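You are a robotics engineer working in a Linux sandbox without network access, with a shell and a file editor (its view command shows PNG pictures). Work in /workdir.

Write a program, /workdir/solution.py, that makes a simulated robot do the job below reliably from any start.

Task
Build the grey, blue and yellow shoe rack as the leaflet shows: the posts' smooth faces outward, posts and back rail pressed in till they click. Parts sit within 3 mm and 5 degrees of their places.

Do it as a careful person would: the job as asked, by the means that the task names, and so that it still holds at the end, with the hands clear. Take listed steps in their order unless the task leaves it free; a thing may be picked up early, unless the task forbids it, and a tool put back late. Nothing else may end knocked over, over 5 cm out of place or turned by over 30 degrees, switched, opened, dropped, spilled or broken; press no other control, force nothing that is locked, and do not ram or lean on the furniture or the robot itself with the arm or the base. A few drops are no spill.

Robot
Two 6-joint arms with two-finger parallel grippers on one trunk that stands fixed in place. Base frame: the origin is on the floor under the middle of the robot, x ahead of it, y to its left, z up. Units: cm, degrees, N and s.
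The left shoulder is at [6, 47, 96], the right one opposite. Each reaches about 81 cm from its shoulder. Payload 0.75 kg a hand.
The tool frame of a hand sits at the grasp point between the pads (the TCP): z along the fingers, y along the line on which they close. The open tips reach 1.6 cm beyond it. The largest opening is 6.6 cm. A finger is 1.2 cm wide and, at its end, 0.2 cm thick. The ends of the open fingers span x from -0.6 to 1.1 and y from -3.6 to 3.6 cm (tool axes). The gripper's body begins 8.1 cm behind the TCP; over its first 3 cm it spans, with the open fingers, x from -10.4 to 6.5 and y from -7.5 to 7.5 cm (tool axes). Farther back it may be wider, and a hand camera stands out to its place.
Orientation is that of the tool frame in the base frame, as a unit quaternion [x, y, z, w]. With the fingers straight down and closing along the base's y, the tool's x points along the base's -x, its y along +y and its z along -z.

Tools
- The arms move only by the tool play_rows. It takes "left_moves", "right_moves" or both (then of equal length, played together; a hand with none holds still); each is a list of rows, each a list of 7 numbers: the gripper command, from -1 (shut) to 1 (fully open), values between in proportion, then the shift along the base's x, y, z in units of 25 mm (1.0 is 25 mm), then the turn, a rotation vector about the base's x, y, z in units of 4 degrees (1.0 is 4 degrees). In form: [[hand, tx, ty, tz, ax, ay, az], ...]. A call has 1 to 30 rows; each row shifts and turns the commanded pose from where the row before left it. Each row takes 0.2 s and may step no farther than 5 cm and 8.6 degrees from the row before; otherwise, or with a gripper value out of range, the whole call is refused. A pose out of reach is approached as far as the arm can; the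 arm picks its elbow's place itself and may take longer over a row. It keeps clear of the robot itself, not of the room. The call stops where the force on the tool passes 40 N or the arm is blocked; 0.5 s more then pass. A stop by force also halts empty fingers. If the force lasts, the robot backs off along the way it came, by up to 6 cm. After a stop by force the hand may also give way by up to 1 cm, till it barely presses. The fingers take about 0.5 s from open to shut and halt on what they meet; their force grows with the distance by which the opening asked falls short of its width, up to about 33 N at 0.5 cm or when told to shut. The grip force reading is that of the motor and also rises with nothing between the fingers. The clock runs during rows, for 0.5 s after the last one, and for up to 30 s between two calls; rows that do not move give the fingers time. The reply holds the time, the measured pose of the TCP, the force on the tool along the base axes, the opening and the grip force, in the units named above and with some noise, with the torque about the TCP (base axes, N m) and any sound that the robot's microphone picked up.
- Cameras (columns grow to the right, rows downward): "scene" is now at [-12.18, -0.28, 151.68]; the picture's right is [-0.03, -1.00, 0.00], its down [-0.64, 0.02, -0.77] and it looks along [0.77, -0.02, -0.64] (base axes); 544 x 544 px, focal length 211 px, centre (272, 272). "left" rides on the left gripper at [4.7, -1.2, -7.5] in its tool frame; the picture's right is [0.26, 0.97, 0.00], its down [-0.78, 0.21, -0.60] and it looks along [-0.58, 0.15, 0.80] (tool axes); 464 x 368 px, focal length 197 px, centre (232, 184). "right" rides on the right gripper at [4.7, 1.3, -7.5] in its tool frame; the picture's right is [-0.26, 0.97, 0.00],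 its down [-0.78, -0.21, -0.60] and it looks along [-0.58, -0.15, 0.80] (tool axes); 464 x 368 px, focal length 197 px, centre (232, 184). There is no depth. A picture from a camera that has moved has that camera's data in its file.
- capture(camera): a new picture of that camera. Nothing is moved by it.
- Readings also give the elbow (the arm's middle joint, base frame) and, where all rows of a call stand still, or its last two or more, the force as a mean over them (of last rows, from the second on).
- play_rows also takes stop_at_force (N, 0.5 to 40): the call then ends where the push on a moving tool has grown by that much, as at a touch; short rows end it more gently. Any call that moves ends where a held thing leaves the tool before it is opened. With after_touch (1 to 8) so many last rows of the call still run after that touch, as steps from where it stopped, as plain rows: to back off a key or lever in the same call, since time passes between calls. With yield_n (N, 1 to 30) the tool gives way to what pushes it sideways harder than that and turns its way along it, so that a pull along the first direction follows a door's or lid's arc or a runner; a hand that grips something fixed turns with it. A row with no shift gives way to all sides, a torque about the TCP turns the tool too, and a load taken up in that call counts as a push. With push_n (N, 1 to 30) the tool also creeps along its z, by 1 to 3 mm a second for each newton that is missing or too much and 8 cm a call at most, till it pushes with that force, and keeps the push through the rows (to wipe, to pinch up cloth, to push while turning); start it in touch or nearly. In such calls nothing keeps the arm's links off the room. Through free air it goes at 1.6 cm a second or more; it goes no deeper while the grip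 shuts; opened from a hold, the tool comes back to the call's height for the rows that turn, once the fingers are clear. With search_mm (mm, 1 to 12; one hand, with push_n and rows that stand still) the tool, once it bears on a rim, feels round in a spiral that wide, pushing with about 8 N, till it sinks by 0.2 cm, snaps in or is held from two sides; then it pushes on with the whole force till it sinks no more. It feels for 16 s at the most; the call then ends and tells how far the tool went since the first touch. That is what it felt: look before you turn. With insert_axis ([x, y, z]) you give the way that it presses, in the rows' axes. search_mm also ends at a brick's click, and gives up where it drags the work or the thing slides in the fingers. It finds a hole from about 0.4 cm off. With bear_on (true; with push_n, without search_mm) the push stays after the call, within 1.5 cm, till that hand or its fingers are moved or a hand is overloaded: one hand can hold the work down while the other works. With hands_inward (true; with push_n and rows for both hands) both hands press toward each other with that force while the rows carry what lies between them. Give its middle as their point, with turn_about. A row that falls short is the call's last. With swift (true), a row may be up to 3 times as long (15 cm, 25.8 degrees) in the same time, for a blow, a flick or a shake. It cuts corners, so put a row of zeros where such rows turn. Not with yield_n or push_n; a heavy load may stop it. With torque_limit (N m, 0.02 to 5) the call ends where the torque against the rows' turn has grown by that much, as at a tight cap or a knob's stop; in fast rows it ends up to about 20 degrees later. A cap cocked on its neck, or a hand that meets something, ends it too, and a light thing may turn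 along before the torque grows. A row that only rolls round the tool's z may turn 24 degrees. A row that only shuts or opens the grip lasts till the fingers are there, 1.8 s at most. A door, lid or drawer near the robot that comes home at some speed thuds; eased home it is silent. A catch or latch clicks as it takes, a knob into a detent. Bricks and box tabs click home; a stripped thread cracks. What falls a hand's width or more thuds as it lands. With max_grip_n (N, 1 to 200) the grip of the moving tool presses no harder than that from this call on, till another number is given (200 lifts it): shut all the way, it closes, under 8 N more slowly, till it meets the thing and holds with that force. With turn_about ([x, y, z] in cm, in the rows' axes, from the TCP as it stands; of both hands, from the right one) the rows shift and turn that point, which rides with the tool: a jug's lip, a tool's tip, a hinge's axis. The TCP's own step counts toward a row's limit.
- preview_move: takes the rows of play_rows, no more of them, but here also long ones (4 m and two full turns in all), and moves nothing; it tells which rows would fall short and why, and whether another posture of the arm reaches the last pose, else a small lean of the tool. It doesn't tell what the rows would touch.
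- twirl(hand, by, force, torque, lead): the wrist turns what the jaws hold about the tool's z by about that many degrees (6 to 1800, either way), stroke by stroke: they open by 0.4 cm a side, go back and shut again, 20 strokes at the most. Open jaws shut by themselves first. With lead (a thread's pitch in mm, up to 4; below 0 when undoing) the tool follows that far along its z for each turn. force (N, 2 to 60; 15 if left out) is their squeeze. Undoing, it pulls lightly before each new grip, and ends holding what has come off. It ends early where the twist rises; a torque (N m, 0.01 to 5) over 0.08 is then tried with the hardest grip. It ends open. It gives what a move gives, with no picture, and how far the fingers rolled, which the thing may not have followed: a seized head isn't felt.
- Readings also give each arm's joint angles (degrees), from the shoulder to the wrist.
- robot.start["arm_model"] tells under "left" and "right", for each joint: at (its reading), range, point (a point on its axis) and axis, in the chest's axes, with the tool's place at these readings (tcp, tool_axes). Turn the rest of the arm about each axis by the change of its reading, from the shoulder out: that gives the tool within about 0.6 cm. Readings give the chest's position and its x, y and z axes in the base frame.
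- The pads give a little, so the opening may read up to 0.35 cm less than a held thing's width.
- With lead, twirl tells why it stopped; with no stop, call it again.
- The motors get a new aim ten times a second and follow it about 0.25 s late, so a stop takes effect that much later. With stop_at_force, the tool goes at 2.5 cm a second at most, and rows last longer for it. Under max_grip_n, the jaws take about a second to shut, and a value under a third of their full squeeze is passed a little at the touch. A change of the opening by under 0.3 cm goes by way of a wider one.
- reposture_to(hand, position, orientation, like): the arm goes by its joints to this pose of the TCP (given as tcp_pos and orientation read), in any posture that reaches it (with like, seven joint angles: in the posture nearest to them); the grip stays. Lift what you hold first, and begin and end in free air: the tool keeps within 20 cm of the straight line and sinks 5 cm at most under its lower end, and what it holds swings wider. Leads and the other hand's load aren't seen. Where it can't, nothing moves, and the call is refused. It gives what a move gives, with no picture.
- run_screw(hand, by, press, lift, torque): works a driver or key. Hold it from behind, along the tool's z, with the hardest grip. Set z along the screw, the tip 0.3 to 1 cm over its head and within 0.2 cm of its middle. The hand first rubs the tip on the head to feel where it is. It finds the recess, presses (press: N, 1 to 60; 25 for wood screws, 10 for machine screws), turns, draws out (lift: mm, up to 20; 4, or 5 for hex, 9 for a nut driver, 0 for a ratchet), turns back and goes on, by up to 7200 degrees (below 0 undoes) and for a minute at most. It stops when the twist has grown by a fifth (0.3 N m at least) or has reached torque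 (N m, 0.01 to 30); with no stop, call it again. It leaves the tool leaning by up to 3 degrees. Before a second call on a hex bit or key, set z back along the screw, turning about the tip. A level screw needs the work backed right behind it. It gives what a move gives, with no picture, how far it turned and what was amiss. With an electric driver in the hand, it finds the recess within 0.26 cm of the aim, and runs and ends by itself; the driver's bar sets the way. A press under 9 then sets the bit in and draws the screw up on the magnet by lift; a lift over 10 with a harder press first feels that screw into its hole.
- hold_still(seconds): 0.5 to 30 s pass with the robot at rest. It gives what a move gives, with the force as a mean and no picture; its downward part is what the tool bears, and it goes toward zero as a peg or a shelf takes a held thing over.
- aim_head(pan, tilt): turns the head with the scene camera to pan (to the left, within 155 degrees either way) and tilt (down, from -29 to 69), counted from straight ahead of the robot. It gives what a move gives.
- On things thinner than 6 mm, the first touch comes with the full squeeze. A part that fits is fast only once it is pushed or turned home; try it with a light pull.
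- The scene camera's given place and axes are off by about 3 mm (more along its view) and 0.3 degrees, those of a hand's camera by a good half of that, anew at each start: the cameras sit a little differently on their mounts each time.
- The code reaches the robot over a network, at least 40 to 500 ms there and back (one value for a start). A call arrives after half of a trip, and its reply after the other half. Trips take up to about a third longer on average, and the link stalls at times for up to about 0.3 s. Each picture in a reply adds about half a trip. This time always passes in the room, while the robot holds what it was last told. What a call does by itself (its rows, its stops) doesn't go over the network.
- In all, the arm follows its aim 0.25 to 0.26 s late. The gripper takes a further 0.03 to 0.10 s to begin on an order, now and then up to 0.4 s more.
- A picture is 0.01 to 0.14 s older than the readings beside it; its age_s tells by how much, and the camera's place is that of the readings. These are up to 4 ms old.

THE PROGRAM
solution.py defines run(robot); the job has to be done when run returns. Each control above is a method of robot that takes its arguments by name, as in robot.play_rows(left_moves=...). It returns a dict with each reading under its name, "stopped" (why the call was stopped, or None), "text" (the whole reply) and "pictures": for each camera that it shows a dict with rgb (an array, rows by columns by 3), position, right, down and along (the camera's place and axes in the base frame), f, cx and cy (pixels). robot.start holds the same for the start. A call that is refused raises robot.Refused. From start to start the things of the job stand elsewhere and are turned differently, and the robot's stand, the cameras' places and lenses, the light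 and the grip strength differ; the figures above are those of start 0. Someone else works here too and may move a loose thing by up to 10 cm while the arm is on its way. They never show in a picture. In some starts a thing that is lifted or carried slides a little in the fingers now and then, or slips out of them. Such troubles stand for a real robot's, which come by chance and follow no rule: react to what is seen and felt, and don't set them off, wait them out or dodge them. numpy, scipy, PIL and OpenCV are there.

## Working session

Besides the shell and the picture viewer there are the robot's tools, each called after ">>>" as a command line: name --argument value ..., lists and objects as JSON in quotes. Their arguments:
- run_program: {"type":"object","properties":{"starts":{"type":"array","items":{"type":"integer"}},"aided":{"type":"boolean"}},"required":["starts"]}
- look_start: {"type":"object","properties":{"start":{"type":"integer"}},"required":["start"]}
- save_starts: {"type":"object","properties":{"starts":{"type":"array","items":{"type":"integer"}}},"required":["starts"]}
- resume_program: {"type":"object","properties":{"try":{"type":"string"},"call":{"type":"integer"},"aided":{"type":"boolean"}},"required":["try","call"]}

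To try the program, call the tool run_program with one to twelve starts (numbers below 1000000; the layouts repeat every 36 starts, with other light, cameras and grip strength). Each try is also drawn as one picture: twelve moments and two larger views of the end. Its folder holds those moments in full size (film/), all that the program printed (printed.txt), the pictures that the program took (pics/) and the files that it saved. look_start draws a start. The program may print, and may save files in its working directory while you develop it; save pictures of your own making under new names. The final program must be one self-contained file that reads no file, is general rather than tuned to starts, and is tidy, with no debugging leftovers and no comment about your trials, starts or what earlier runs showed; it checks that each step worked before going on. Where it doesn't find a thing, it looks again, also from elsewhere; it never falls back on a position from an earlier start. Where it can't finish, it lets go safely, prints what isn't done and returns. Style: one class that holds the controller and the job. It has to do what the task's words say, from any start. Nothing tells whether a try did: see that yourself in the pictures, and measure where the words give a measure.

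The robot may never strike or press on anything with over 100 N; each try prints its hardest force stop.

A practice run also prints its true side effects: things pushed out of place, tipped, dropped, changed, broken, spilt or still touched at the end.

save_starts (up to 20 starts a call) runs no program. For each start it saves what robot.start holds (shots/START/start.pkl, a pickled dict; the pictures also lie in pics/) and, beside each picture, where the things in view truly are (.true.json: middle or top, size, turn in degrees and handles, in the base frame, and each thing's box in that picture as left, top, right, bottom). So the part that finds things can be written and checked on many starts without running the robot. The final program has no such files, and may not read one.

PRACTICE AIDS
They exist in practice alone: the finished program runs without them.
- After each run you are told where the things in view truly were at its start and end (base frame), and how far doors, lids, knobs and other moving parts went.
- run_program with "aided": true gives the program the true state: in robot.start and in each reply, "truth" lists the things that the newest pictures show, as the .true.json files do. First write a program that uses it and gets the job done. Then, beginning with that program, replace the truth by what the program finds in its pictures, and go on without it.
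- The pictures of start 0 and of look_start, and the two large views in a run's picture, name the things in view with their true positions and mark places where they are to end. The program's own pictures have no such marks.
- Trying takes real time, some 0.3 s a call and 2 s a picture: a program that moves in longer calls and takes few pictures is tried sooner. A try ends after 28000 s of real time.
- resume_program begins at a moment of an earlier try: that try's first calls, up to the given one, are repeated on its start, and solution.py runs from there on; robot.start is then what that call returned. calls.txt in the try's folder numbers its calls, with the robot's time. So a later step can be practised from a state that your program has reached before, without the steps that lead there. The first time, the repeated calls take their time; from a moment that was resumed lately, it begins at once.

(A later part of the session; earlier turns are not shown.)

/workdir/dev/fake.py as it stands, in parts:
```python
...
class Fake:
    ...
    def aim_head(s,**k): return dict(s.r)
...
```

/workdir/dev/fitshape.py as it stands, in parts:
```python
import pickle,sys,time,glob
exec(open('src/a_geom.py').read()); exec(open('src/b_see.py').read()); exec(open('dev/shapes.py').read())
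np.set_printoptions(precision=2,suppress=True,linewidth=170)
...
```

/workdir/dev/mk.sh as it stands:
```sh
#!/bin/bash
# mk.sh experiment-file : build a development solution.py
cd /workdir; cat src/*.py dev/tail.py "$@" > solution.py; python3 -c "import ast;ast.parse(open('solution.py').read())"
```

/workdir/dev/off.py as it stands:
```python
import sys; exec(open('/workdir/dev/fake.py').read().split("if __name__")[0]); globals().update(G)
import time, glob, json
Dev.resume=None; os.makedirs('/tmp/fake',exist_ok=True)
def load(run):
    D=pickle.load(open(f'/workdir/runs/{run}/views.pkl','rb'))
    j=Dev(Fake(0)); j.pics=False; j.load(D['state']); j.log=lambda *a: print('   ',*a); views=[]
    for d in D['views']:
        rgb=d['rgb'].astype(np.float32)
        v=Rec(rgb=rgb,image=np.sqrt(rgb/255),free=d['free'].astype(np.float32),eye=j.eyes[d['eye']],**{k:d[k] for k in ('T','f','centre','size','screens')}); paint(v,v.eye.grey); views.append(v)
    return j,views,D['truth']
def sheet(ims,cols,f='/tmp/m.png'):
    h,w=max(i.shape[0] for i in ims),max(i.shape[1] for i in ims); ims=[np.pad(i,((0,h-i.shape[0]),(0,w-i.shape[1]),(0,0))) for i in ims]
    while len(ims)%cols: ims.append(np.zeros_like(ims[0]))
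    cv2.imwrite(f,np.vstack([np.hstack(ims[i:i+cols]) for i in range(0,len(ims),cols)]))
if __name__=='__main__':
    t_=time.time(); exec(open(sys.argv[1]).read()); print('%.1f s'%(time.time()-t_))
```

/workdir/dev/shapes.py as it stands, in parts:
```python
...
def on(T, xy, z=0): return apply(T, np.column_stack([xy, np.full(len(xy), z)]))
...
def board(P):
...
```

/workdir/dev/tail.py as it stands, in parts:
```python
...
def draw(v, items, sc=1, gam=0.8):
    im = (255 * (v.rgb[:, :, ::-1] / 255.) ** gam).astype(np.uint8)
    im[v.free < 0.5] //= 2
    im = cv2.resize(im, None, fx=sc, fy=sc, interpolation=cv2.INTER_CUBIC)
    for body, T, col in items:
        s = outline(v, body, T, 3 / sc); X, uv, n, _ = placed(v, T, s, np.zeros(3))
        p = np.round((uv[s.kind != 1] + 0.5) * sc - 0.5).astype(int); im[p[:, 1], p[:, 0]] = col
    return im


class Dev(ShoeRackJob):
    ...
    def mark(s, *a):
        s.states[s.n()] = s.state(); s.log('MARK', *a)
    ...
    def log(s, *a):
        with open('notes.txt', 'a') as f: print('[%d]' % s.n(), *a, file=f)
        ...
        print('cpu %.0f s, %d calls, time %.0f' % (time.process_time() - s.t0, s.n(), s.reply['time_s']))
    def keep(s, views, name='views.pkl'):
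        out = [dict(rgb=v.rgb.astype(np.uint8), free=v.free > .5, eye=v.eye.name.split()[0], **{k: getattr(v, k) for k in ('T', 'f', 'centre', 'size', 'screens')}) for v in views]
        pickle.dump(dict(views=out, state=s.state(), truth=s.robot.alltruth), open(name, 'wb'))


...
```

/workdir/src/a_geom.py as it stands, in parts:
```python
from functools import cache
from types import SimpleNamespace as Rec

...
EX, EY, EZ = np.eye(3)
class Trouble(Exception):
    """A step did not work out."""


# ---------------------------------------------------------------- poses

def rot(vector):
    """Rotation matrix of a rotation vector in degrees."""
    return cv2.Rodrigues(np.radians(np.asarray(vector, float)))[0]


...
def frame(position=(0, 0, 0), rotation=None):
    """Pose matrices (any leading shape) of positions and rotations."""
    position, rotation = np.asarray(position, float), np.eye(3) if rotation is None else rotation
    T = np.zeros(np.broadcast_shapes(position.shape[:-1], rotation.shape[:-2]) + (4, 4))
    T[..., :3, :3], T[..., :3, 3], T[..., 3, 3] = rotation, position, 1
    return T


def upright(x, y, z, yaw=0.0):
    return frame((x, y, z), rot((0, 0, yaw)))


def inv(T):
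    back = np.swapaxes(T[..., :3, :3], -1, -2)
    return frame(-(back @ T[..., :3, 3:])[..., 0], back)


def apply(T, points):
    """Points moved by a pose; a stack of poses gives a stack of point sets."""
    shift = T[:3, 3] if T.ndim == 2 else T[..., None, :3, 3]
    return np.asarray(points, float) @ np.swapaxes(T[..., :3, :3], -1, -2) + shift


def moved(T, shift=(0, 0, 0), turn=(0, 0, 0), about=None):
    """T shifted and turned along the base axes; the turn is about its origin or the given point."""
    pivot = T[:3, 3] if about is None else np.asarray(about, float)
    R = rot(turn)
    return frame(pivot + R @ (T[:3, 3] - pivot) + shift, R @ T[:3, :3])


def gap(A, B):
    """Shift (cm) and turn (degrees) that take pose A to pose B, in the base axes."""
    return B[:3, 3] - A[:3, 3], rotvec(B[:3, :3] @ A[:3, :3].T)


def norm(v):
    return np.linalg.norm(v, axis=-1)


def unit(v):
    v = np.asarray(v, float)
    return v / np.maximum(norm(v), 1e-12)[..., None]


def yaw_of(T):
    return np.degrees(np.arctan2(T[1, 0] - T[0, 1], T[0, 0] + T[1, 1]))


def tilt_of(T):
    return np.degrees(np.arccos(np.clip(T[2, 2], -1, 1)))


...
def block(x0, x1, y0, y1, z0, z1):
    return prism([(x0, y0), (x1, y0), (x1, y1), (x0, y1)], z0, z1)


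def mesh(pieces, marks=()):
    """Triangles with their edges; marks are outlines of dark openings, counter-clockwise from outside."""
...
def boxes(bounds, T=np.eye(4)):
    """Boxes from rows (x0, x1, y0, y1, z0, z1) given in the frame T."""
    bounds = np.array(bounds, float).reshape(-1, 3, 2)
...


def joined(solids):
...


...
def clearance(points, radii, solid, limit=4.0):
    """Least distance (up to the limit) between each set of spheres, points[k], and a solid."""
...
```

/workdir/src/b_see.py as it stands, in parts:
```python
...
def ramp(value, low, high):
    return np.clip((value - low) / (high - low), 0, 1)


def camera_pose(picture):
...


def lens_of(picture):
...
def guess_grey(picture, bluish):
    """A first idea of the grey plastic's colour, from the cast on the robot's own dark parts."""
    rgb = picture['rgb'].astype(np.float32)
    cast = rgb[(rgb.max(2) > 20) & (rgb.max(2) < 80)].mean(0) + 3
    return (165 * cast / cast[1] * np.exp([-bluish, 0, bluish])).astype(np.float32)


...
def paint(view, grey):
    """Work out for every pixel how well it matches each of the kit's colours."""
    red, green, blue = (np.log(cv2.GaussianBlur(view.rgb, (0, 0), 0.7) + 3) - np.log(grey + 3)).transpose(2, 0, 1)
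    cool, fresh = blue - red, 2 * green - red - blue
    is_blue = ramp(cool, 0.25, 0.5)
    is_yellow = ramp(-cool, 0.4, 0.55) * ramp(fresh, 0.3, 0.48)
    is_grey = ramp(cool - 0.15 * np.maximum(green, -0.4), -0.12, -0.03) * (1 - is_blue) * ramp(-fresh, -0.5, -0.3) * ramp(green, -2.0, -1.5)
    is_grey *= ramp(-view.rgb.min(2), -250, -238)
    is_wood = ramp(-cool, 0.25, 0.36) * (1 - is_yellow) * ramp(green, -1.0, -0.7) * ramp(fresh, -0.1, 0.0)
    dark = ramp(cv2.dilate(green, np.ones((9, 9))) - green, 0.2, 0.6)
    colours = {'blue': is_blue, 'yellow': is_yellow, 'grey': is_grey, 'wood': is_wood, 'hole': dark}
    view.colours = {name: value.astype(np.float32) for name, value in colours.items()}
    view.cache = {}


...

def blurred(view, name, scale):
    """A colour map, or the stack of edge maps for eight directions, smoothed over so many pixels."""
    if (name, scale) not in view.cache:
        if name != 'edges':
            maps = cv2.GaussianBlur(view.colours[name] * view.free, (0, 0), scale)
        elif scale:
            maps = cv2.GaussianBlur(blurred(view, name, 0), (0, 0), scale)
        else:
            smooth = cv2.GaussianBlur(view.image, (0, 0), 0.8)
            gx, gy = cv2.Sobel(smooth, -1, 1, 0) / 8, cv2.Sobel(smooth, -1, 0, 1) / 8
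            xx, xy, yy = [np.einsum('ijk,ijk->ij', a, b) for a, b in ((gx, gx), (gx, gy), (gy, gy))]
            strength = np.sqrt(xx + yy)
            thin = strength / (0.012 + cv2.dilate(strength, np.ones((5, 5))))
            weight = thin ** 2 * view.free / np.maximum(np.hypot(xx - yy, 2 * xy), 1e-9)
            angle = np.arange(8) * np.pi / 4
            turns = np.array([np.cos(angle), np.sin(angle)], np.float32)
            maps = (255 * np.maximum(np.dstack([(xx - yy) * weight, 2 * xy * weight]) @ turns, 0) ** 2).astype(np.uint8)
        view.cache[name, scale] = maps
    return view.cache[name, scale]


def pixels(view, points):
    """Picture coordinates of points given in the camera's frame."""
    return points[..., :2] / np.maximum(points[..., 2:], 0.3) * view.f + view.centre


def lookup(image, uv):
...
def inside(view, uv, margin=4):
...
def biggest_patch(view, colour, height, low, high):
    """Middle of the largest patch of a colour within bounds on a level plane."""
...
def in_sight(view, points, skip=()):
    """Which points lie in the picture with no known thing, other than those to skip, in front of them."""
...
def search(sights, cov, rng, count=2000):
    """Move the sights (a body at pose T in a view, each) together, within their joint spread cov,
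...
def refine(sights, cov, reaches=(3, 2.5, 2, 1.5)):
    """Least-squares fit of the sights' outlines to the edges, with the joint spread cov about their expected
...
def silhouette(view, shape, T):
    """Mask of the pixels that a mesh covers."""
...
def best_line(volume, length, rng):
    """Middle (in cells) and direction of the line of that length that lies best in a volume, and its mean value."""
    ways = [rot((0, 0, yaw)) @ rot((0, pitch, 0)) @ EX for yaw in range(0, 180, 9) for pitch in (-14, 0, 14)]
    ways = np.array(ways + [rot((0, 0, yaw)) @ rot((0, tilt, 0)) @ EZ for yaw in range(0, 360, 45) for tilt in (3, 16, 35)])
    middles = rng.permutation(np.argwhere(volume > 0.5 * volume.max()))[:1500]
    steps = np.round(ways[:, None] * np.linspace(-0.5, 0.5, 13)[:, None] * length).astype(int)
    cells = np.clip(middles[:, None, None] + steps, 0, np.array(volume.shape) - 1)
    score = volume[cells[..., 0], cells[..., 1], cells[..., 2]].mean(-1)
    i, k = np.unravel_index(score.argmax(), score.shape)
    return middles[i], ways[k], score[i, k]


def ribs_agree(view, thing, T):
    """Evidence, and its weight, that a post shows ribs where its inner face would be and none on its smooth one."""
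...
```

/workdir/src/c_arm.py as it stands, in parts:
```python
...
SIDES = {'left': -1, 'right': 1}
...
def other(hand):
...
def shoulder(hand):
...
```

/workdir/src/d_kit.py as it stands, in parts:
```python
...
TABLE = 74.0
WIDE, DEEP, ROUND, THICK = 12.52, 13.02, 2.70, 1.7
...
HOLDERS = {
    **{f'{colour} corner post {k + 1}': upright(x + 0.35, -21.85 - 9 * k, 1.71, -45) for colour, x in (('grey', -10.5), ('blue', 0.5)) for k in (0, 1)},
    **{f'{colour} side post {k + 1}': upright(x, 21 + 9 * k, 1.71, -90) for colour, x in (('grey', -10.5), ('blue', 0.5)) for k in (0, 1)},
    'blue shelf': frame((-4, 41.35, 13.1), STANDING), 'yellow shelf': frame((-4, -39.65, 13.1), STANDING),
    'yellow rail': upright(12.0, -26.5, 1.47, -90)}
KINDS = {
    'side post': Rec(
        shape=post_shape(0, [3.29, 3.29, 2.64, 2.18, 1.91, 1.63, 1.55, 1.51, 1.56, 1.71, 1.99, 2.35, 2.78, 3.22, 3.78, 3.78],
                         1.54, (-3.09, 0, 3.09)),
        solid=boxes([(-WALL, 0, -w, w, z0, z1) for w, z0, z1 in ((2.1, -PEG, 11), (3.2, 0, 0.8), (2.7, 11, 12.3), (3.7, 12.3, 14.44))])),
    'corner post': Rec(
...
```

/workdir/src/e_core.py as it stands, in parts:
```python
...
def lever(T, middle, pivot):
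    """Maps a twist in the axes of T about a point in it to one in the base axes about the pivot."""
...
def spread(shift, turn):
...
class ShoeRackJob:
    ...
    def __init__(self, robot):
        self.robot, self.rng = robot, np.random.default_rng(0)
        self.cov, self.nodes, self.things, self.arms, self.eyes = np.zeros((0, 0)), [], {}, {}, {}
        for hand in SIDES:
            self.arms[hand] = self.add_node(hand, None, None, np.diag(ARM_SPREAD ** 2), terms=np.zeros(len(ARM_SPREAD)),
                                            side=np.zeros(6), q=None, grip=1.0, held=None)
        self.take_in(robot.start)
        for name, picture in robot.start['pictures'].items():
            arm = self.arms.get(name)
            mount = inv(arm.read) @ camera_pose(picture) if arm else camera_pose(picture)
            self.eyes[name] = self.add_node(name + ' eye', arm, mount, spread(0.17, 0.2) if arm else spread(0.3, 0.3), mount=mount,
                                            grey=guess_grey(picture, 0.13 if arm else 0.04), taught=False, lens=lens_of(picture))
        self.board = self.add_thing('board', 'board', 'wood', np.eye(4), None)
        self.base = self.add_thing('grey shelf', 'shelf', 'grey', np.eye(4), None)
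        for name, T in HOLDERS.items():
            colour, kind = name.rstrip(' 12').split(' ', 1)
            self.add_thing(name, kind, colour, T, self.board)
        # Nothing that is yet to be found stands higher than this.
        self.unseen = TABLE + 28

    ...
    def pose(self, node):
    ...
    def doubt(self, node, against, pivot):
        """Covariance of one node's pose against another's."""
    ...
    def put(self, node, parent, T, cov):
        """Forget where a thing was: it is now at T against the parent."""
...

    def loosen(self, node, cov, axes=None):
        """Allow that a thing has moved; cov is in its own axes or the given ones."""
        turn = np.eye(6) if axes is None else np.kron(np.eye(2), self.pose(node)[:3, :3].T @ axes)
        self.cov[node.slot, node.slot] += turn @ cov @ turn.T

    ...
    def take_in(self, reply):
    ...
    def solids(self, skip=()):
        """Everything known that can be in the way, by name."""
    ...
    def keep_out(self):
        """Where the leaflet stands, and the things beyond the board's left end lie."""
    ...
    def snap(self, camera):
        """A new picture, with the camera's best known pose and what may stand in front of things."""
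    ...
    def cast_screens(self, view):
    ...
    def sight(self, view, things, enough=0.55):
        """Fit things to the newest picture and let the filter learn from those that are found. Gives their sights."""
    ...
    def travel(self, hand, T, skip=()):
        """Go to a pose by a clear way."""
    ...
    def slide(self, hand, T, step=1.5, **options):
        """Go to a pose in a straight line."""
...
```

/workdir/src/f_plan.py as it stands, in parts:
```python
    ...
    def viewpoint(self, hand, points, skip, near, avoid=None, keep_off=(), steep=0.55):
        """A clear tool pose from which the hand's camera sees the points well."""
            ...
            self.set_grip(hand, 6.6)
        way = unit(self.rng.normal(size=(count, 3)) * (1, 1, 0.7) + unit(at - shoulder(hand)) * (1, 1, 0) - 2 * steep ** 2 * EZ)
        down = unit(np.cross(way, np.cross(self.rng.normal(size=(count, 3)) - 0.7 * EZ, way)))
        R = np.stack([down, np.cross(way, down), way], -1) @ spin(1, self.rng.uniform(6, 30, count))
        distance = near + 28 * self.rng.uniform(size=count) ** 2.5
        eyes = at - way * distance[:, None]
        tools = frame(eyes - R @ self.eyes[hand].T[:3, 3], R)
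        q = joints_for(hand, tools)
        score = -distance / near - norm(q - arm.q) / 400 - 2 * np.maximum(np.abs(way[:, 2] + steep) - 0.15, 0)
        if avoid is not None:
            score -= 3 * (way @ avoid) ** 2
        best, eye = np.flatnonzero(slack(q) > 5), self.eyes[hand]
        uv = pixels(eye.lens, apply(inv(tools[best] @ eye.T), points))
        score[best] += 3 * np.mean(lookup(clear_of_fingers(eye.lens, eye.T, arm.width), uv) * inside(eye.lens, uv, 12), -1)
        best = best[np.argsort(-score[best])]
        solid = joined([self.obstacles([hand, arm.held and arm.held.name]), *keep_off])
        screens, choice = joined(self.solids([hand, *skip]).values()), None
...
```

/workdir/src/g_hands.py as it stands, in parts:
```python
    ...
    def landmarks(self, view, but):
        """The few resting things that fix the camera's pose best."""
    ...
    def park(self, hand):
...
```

```bash
cd /workdir && cp -r src /tmp/src_bak1 && python3 - <<'E'
import re
def sub(f,a,b,n=1):
    s=open(f).read(); assert s.count(a)>=1,(f,a); s=s.replace(a,b) if n==0 else s.replace(a,b,n); open(f,'w').write(s)
f='src/a_geom.py'
sub(f,"from functools import cache\nfrom types import SimpleNamespace as Rec","from functools import cache, lru_cache\nfrom types import SimpleNamespace")
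sub(f,'''    """A step did not work out."""
''','''    """A step did not work out."""


class Rec(SimpleNamespace):
    """A plain record, told from others by identity."""
    __eq__, __ne__, __hash__ = object.__eq__, object.__ne__, object.__hash__
''')
f='src/b_see.py'
sub(f,"    view.cache = {}\n","    blurred.cache_clear()\n")
s=open(f).read()
a=s.index("def blurred("); b=s.index("def pixels(")
s=s[:a]+'''@lru_cache(maxsize=56)
def blurred(view, name, scale):
    """A colour map, or the stack of edge maps for eight directions, smoothed over so many pixels."""
    if name != 'edges':
        return cv2.GaussianBlur(view.colours[name] * view.free, (0, 0), scale)
    if scale:
        return cv2.GaussianBlur(blurred(view, name, 0), (0, 0), scale)
    smooth = cv2.GaussianBlur(view.image, (0, 0), 0.8)
    gx, gy = cv2.Sobel(smooth, -1, 1, 0) / 8, cv2.Sobel(smooth, -1, 0, 1) / 8
    xx, xy, yy = [np.einsum('ijk,ijk->ij', a, b) for a, b in ((gx, gx), (gx, gy), (gy, gy))]
    strength = np.sqrt(xx + yy)
    thin = strength / (0.012 + cv2.dilate(strength, np.ones((5, 5))))
    weight = thin ** 2 * view.free / np.maximum(np.hypot(xx - yy, 2 * xy), 1e-9)
    angle = np.arange(8) * np.pi / 4
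    turns = np.array([np.cos(angle), np.sin(angle)], np.float32)
    return (255 * np.maximum(np.dstack([(xx - yy) * weight, 2 * xy * weight]) @ turns, 0) ** 2).astype(np.uint8)


'''+s[b:]
s=s.replace('''    rgb = picture['rgb'].astype(np.float32)
    view = Rec(rgb=rgb, image=np.sqrt(rgb / 255), T=camera_pose(picture), free=np.ones(rgb.shape[:2], np.float32), screens={},
               **vars(lens_of(picture)))''','''    rgb = picture['rgb']
    view = Rec(rgb=rgb, image=np.sqrt(rgb / np.float32(255)), T=camera_pose(picture), free=np.ones(rgb.shape[:2], np.float32),
               screens={}, **vars(lens_of(picture)))''')
s=s.replace("np.log(cv2.GaussianBlur(view.rgb, (0, 0), 0.7) + 3)","np.log(cv2.GaussianBlur(view.rgb.astype(np.float32), (0, 0), 0.7) + 3)")
s=s.replace("is_grey *= ramp(-view.rgb.min(2), -250, -238)","is_grey *= 1 - ramp(view.rgb.min(2).astype(np.float32), 238, 250)")
open(f,'w').write(s)
f='src/e_core.py'
sub(f,"'grey', np.eye(4), None)","'grey', np.eye(4), self.board)")
sub(f,'''    def loosen(self''','''    def rest(self, thing, T, cov):
        """A thing is now known to rest at a pose in the base frame."""
        self.put(thing, self.board, inv(self.board.T) @ T, cov)
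        thing.known = True

    def loosen(self''')
f='src/f_plan.py'
sub(f,"- 2 * np.maximum(np.abs(way[:, 2] + steep) - 0.15, 0)","- 6 * steep * np.maximum(np.abs(way[:, 2] + steep) - 0.15, 0)")
E
cat > src/i_survey.py <<'E'

    # ------------------------------------------------------------ the first look round

    def fit(self, views, thing, T, cov):
        """Fit a thing to several pictures at once, near a pose. Gives the pose, and how well it explains them."""
        pivot = apply(T, thing.middle)
        sights = [Rec(view=view, body=thing, T=T, expected=T, pivot=pivot) for view in views]
        levers = [lever(frame(view.T[:3, 3]), np.zeros(3), pivot) for view in views]
        own = [H @ view.doubt @ H.T + spread(0.08, 0.15) for H, view in zip(levers, views)]
        cov = np.kron(np.ones((len(views), len(views))), cov) + block_diag(*own)
        search(sights, cov, self.rng)
        refine(sights, cov)
        counts = np.array([s.count for s in sights])
        return Rec(T=sights[counts.argmax()].T, count=counts.sum(), support=counts @ [s.support for s in sights] / max(counts.sum(), 1),
                   holes=sum(s.holes for s in sights), sights=sights)

    def anchor(self, view):
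        """Tie the newest picture to the board, so that it can be used later on."""
        self.cast_screens(view)
        view.on_board, view.doubt = inv(self.board.T) @ view.T, self.doubt(view.eye, self.board, view.T[:3, 3])
        return view

    def renew(self, views):
        """Bring earlier pictures in line with what is known now."""
        for view in views:
            view.T = self.board.T @ view.on_board
            view.screens.update(self.solids(SIDES))

    def learn_grey(self, view, T):
        """Take the camera's idea of grey from the top of the grey shelf at pose T."""
        points = apply(T, [(x, y, 0) for x in range(-7, 8) for y in range(-7, 8)])
        points = points[in_sight(view, points, ['grey shelf'])]
        if len(points) > 40:
            view.eye.grey = np.median(lookup(view.rgb, pixels(view, apply(inv(view.T), points))), 0).astype(np.float32)
            view.eye.taught = True
            paint(view, view.eye.grey)

    def find_board(self, view):
        """The board is found by the two shelves that stand at its ends."""
        blue, yellow = (biggest_patch(view, colour, TABLE + 14, (20, -80), (85, 80)) for colour in ('blue', 'yellow'))
        yaw = np.degrees(np.arctan2(yellow[0] - blue[0], blue[1] - yellow[1]))
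        middle = upright(*(blue + yellow)[:2] / 2, TABLE + 0.9, yaw) @ frame((4, 0, 0))
        self.put(self.board, None, middle, spread((2.5, 2.5, 0.05), (0.05, 0.05, 3)))
        standing = [self.board, self.things['blue shelf'], self.things['yellow shelf']]
        if min(s.support for s in self.sight(view, standing)) < 0.55:
            raise Trouble('the board is not to be seen')
        for thing in standing:
            thing.known = True

    def find_base(self, view):
        """Find the grey shelf on the board in a picture of the head."""
        centre = self.board.T[:2, 3]
        middle = biggest_patch(view, 'grey', self.board.T[2, 3] + THICK, centre - (19, 22), centre + (19, 22))
        self.learn_grey(self.anchor(view), frame(middle))
        cov = spread((1.5, 1.5, 0.03), (0.03, 0.03, 7))
        best = max((self.fit([view], self.base, upright(*middle, yaw), cov) for yaw in range(0, 180, 15)), key=lambda fit: fit.support)
        if best.support < 0.55:
            raise Trouble('the grey shelf is not to be seen')
        self.rest(self.base, best.T, spread((0.4, 0.4, 0.05), (0.05, 0.05, 1.5)))
        self.orient_base([view])

    def orient_base(self, views):
        """Tell the grey shelf's back from its other sides by the holes."""
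        self.renew(views)
        T, cov = self.pose(self.base), spread((0.3, 0.3, 0.05), (0.05, 0.05, 1))
        fits = [self.fit(views, self.base, T @ upright(0, 0, 0, yaw), cov) for yaw in (0, 90, 180, 270)]
        self.log('orient', *['%.2f/%.2f' % (fit.support, fit.holes[0] / max(fit.holes[1], 1)) for fit in fits])
        best = max(fits, key=lambda fit: fit.support + fit.holes[0] / max(fit.holes[1], 1))
        if best is not fits[0]:
            self.rest(self.base, best.T, cov)

    def view_of(self, hand, spot, near=26.0, steep=0.8):
        """A hand's picture of the table round a spot, from a new side, with the camera's pose fixed by known things."""
        points = spot + np.array([(x, y, 0) for x in (-10, 0, 10) for y in (-10, 0, 10)]) * (near / 26) ** 2
        before = unit(spot - self.pose(self.eyes[hand])[:3, 3])
        self.travel(hand, self.viewpoint(hand, points, ['grey shelf', 'board'], near, 0.7 * before, steep=steep))
        view = self.snap(hand)
        if not view.eye.taught:
            self.learn_grey(view, self.pose(self.base))
        self.sight(view, self.landmarks(view, []) + [self.board])
        return self.anchor(view)

    def overview(self):
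        """Move the arms out of the head's view and find the board and the grey shelf."""
        for hand, arm in self.arms.items():
            self.slide(hand, moved(arm.T, max(111 - arm.T[2, 3], 1) * EZ), 3)
        for hand in SIDES:
            self.park(hand)
        for pan, tilt in ((0, 50), (12, 42), (-12, 58)):
            self.take_in(self.robot.aim_head(pan=pan, tilt=tilt))
            try:
                view = self.snap('scene')
                self.find_board(view)
                self.find_base(view)
                return view
            except Trouble as trouble:
                last = trouble
        raise last

    def survey(self):
        """Find every part: in its holder, or wherever it lies."""
        views = [self.overview()]
        self.unseen = TABLE + 17
        spots = {'left': ((-4, 4), (-4, 22), (-4, -10)), 'right': ((-4, -4), (-6, -26), (-6, -26), (18, -25), (0, -54))}
        for hand in SIDES:
            views += [self.view_of(hand, apply(self.board.T, (x, y, 2))) for x, y in spots[hand]]
            self.park(hand)
        self.orient_base(views)
        missing = lambda: [thing for thing in self.things.values() if not thing.known]
        for thing in missing() + missing():
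            if not thing.known:
                self.renew(views)
                T = self.pose(thing)
                fit = self.fit(self.clearest(views, thing, T, 4), thing, T, spread(0.15, 1))
                thing.known = fit.support > 0.55
                self.log('holder', thing.name, '%.2f' % fit.support)
        for thing in missing():
            self.find(thing, views)
        self.unseen = TABLE
        return views
E
cat > src/j_find.py <<'E'

    # ------------------------------------------------------------ finding loose parts

    def top_shelf(self):
        shelves = [thing for thing in self.things.values() if thing.kind == 'shelf' and (thing.fitted or thing is self.base)]
        return max(shelves, key=lambda shelf: self.pose(shelf)[2, 3])

    def evidence(self, view, colour):
        """Per pixel, how much speaks for (to 1) or against (to -1) an unknown part of that colour."""
        kit = np.maximum.reduce([view.colours[name] for name in ('grey', 'blue', 'yellow')])
        value = 1.3 * view.colours[colour] + 0.7 * kit - 1
        covered, shelf = np.zeros(value.shape, np.uint8), self.top_shelf()
        for thing in self.things.values():
            if thing.known and thing.colour == colour and thing is not shelf:
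                covered |= silhouette(view, thing.shape, self.pose(thing))
        if colour == shelf.colour:
            # On a shelf of its own colour a part shows only by its shading.
            whole = silhouette(view, shelf.shape, self.pose(shelf))
            top = silhouette(view, mesh([block(-11.6, 11.6, -11.8, 11.8, -0.1, 0)]), self.pose(shelf))
            top = cv2.erode(top, np.ones((3, 3))) * view.free > 0
            value[cv2.dilate(whole, np.ones((3, 3))) > 0] = 0
            if top.any():
                shade = cv2.GaussianBlur(view.image[..., 1], (0, 0), 1)
                odd = cv2.dilate(ramp(np.abs(shade / np.median(shade[top]) - 1), 0.04, 0.09), np.ones((3, 3)))
                value[top] = (1.6 * odd * view.colours[colour] - 0.6)[top]
        return cv2.dilate(value, np.ones((2, 2) if view.eye.parent is None else (4, 4))) * view.free * (1 - cv2.dilate(covered, np.ones((7, 7))))

    def unexplained(self, views, thing, shunned):
        """The line above the table along which most lies of a thing's colour that isn't known, and how surely."""
        self.renew(views)
        height = max(17, int(self.pose(self.top_shelf())[2, 3] - TABLE) + 6)
        grid = np.mgrid[-27:42, -68:48, 0:height].transpose(1, 2, 3, 0)
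        points, volume = apply(self.board.T, grid.reshape(-1, 3)), np.full(grid.shape[:3], -0.5)
        values = []
        for view in views:
            X = apply(inv(view.T), points)
            uv = pixels(view, X).reshape(len(grid), -1, 2)
            values.append((lookup(self.evidence(view, thing.colour), uv) * inside(view, uv, 1)).reshape(-1) * (X[:, 2] > 5))
        some = np.flatnonzero((sum(np.maximum(value, 0) for value in values) > 0.8) & (points[:, 0] > 22))
        if len(some):
            some = some[clearance(points[some, None], 0, joined([self.keep_out(), *shunned, *self.solids(SIDES).values()]), 1) > -0.4]
        some = some[np.argsort(-sum(value[some] for value in values))[:4000]]
        if not len(some):
            return None, 0.0
        values = np.array([value[some] * in_sight(view, points[some]) for view, value in zip(views, values)])
        volume.flat[some] = np.maximum((values + np.minimum(values, 0)).sum(0) / (np.abs(values).sum(0) + 1), -0.5)
        middle, way, score = best_line(gaussian_filter(volume, 0.5), KINDS[thing.kind].length, self.rng)
        across = unit(np.cross(way, np.cross(EZ + 0.01 * EX, way)))
        return self.board.T @ frame(grid[tuple(middle)], np.column_stack([across, np.cross(way, across), way])), score

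    def clearest(self, views, thing, T, count):
        """The views that show most of a thing at a pose."""
        points = apply(T, thing.shape.V[::7])
        merits = [in_sight(view, points, [thing.name]).mean() ** 2 / max(norm(view.T[:3, 3] - points.mean(0)), 22) for view in views]
        return [views[k] for k in np.argsort(merits)[::-1][:count]]

    def turned_fits(self, views, thing, spine):
        """Fits of a long part that lies along the z axis of spine: either end first, and rolled every way. Best first."""
        back = inv(KINDS[thing.kind].spine)
        poses = [spine @ frame(rotation=rot((flip, 0, 0)) @ rot((0, 0, roll))) @ back for flip in (0, 180) for roll in range(0, 360, 45)]
        views, axes = self.clearest(views, thing, poses[0], 4), np.kron(np.eye(2), spine[:3, :3])
        fits = [self.fit(views[:3], thing, T, axes @ spread((0.7, 0.7, 1.0), (5, 5, 14)) @ axes.T) for T in poses]
        fits = sorted(fits, key=lambda fit: -fit.support)[:6]
        fits = [self.fit(views, thing, fit.T, axes @ spread(0.3, (2, 2, 8)) @ axes.T) for fit in fits]
        for fit in fits:
            ribs, weight = sum(ribs_agree(s.view, thing, s.T) for s in fit.sights) if thing.kind != 'rail' else (0, 0)
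            ribs /= max(weight, 0.3)
            fit.merit = fit.support + 0.12 * np.sign(ribs) * ramp(abs(ribs), 0.008, 0.025)
        distinct = []
        for fit in sorted(fits, key=lambda fit: -fit.merit):
            if all(norm(gap(fit.T, better.T)[1]) > 25 for better in distinct):
                distinct.append(fit)
        return distinct

    def view_near(self, spot, near):
        """A picture of a spot by an empty hand, the nearer one if it can."""
        for hand in sorted(SIDES, key=lambda hand: norm(shoulder(hand) - spot)):
            if not self.arms[hand].held:
                try:
                    if abs(spot[1] - self.arms[other(hand)].T[1, 3]) < 30:
                        self.park(other(hand))
                    return [self.view_of(hand, spot, near)]
                except Trouble:
                    continue
        return []

    def find(self, thing, views):
        """Find a loose post or rail by its colour, and fit it to close pictures. Adds the pictures to the views."""
        last, shunned, tried = self.centre(thing), [], []
        grid = [apply(self.board.T, (x, y, 2)) for x in (-12, 4, 20) for y in (-54, -34, -16, 4, 26)]
        spots = [last, last] + sorted(grid, key=lambda spot: norm(spot - last))
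        while spots and len(tried) < 10:
            spine, score = self.unexplained(views, thing, shunned) if len(views) > 1 else (None, 0.0)
            if score < 0.25:
                self.log('nothing', thing.name, '%.2f' % score)
                views += self.view_near(spots.pop(0), 26)
                continue
            spot = spine[:3, 3]
            before = sum(norm(spot - earlier) < 5 for earlier in tried)
            tried.append(spot)
            views += self.view_near(spot, 20) + self.view_near(spot, 20)
            spine, score = self.unexplained(views, thing, shunned)
            if score < 0.25 or norm(spine[:3, 3] - spot) > 9:
                self.log('vanished', thing.name, '%.2f' % score, spot)
                continue
            best, *rivals = self.turned_fits(views, thing, spine)
            self.log('found', thing.name, '%.2f' % score, apply(inv(self.board.T), spot), *['%.2f/%.2f' % (f.support, f.merit) for f in [best, *rivals[:2]]])
            if best.support > 0.62 - 0.04 * before and all(best.merit - fit.merit > 0.07 - 0.035 * before for fit in rivals):
                self.rest(thing, best.T, spread(0.25, 2.5))
                return
            if before >= 2:
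                shunned.append(boxes((-3, 3, -3, 3, -8, 8), spine))
        raise Trouble(f'the {thing.name} is not to be found')
E
python3 - <<'E'
s=open('/workdir/dev/tail.py').read()
s=s.replace("im = (255 * (v.rgb[:, :, ::-1] / 255.) ** gam)","im = (255 * (v.rgb[:, :, ::-1] / 255.) ** gam)")
s=s.replace("for k in ('T', 'f', 'centre', 'size', 'screens')}) for v in views]","for k in ('T', 'f', 'centre', 'size', 'screens', 'on_board', 'doubt')}) for v in views]")
s=s.replace("    def keep(s, views","""    def errors(s):
        tr = s.robot.alltruth; b = [t for t in tr if t['name'] == 'rack parts board']
        if not b: return
        off = np.r_[s.board.T[:2, 3] - b[0]['centre'][:2], s.board.T[2, 3] - 74.9]
        for th in s.things.values():
            if th.kind in ('corner post', 'rail') and th.known and norm(th.T[:3, 3] - HOLDERS[th.name][:3, 3]) > .5:
                c = apply(s.pose(th), {'corner post': (-2.0, 0, 6.49), 'rail': (0, -1.85, 1.53)}[th.kind]) - off
                t = min([t for t in tr if t['name'].replace('back ', '') in th.name], key=lambda t: norm(c - t['centre']))
                s.log('ERR', th.name, '%.1f tilt %.0f/%d yaw %.0f/%d' % (norm(c - t['centre']), tilt_of(s.pose(th)), t['tilt'], yaw_of(s.pose(th)), t['yaw']))
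    def keep(s, views""")
open('/workdir/dev/tail.py','w').write(s)
s=open('/workdir/dev/off.py').read()
s=s.replace("rgb=d['rgb'].astype(np.float32)","rgb=d['rgb']").replace("image=np.sqrt(rgb/255)","image=np.sqrt(rgb/np.float32(255))").replace("'size','screens')","'size','screens','on_board','doubt')")
open('/workdir/dev/off.py','w').write(s)
E
cat > dev/x10.py <<'E'
class Exp(Dev):
    def find(s, thing, views):
        s.views_ = views
        try: super().find(thing, views)
        except Trouble as e: s.log('FAIL', e)
        del s.views_
    def go(s):
        views = s.survey(); s.errors(); s.keep(views); s.mark('surveyed')
E
dev/mk.sh dev/x10.py && cd /workdir && time OMP_NUM_THREADS=1 python3 dev/fake.py 0; tail -5 /tmp/fake/notes.txt
```

```text
ValueError: attempt to get argmax of an empty sequence
cpu 332 s, 334 calls, time 622
  File "solution.py", line 516, in best_line
    i, k = np.unravel_index(score.argmax(), score.shape)
                            ~~~~~~~~~~~~^^
ValueError: attempt to get argmax of an empty sequence

real	5m43.392s
user	5m31.188s
sys	0m1.931s
```

```bash
cd /workdir && python3 - <<'E'
f='src/b_see.py'; s=open(f).read()
s=s.replace("np.argwhere(volume > 0.5 * volume.max()))[:1500]","np.argwhere(volume >= min(0.5 * volume.max(), volume.max())))[:1500]")
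open(f,'w').write(s)
E
dev/mk.sh dev/x10.py
```

```text
(no output)
```

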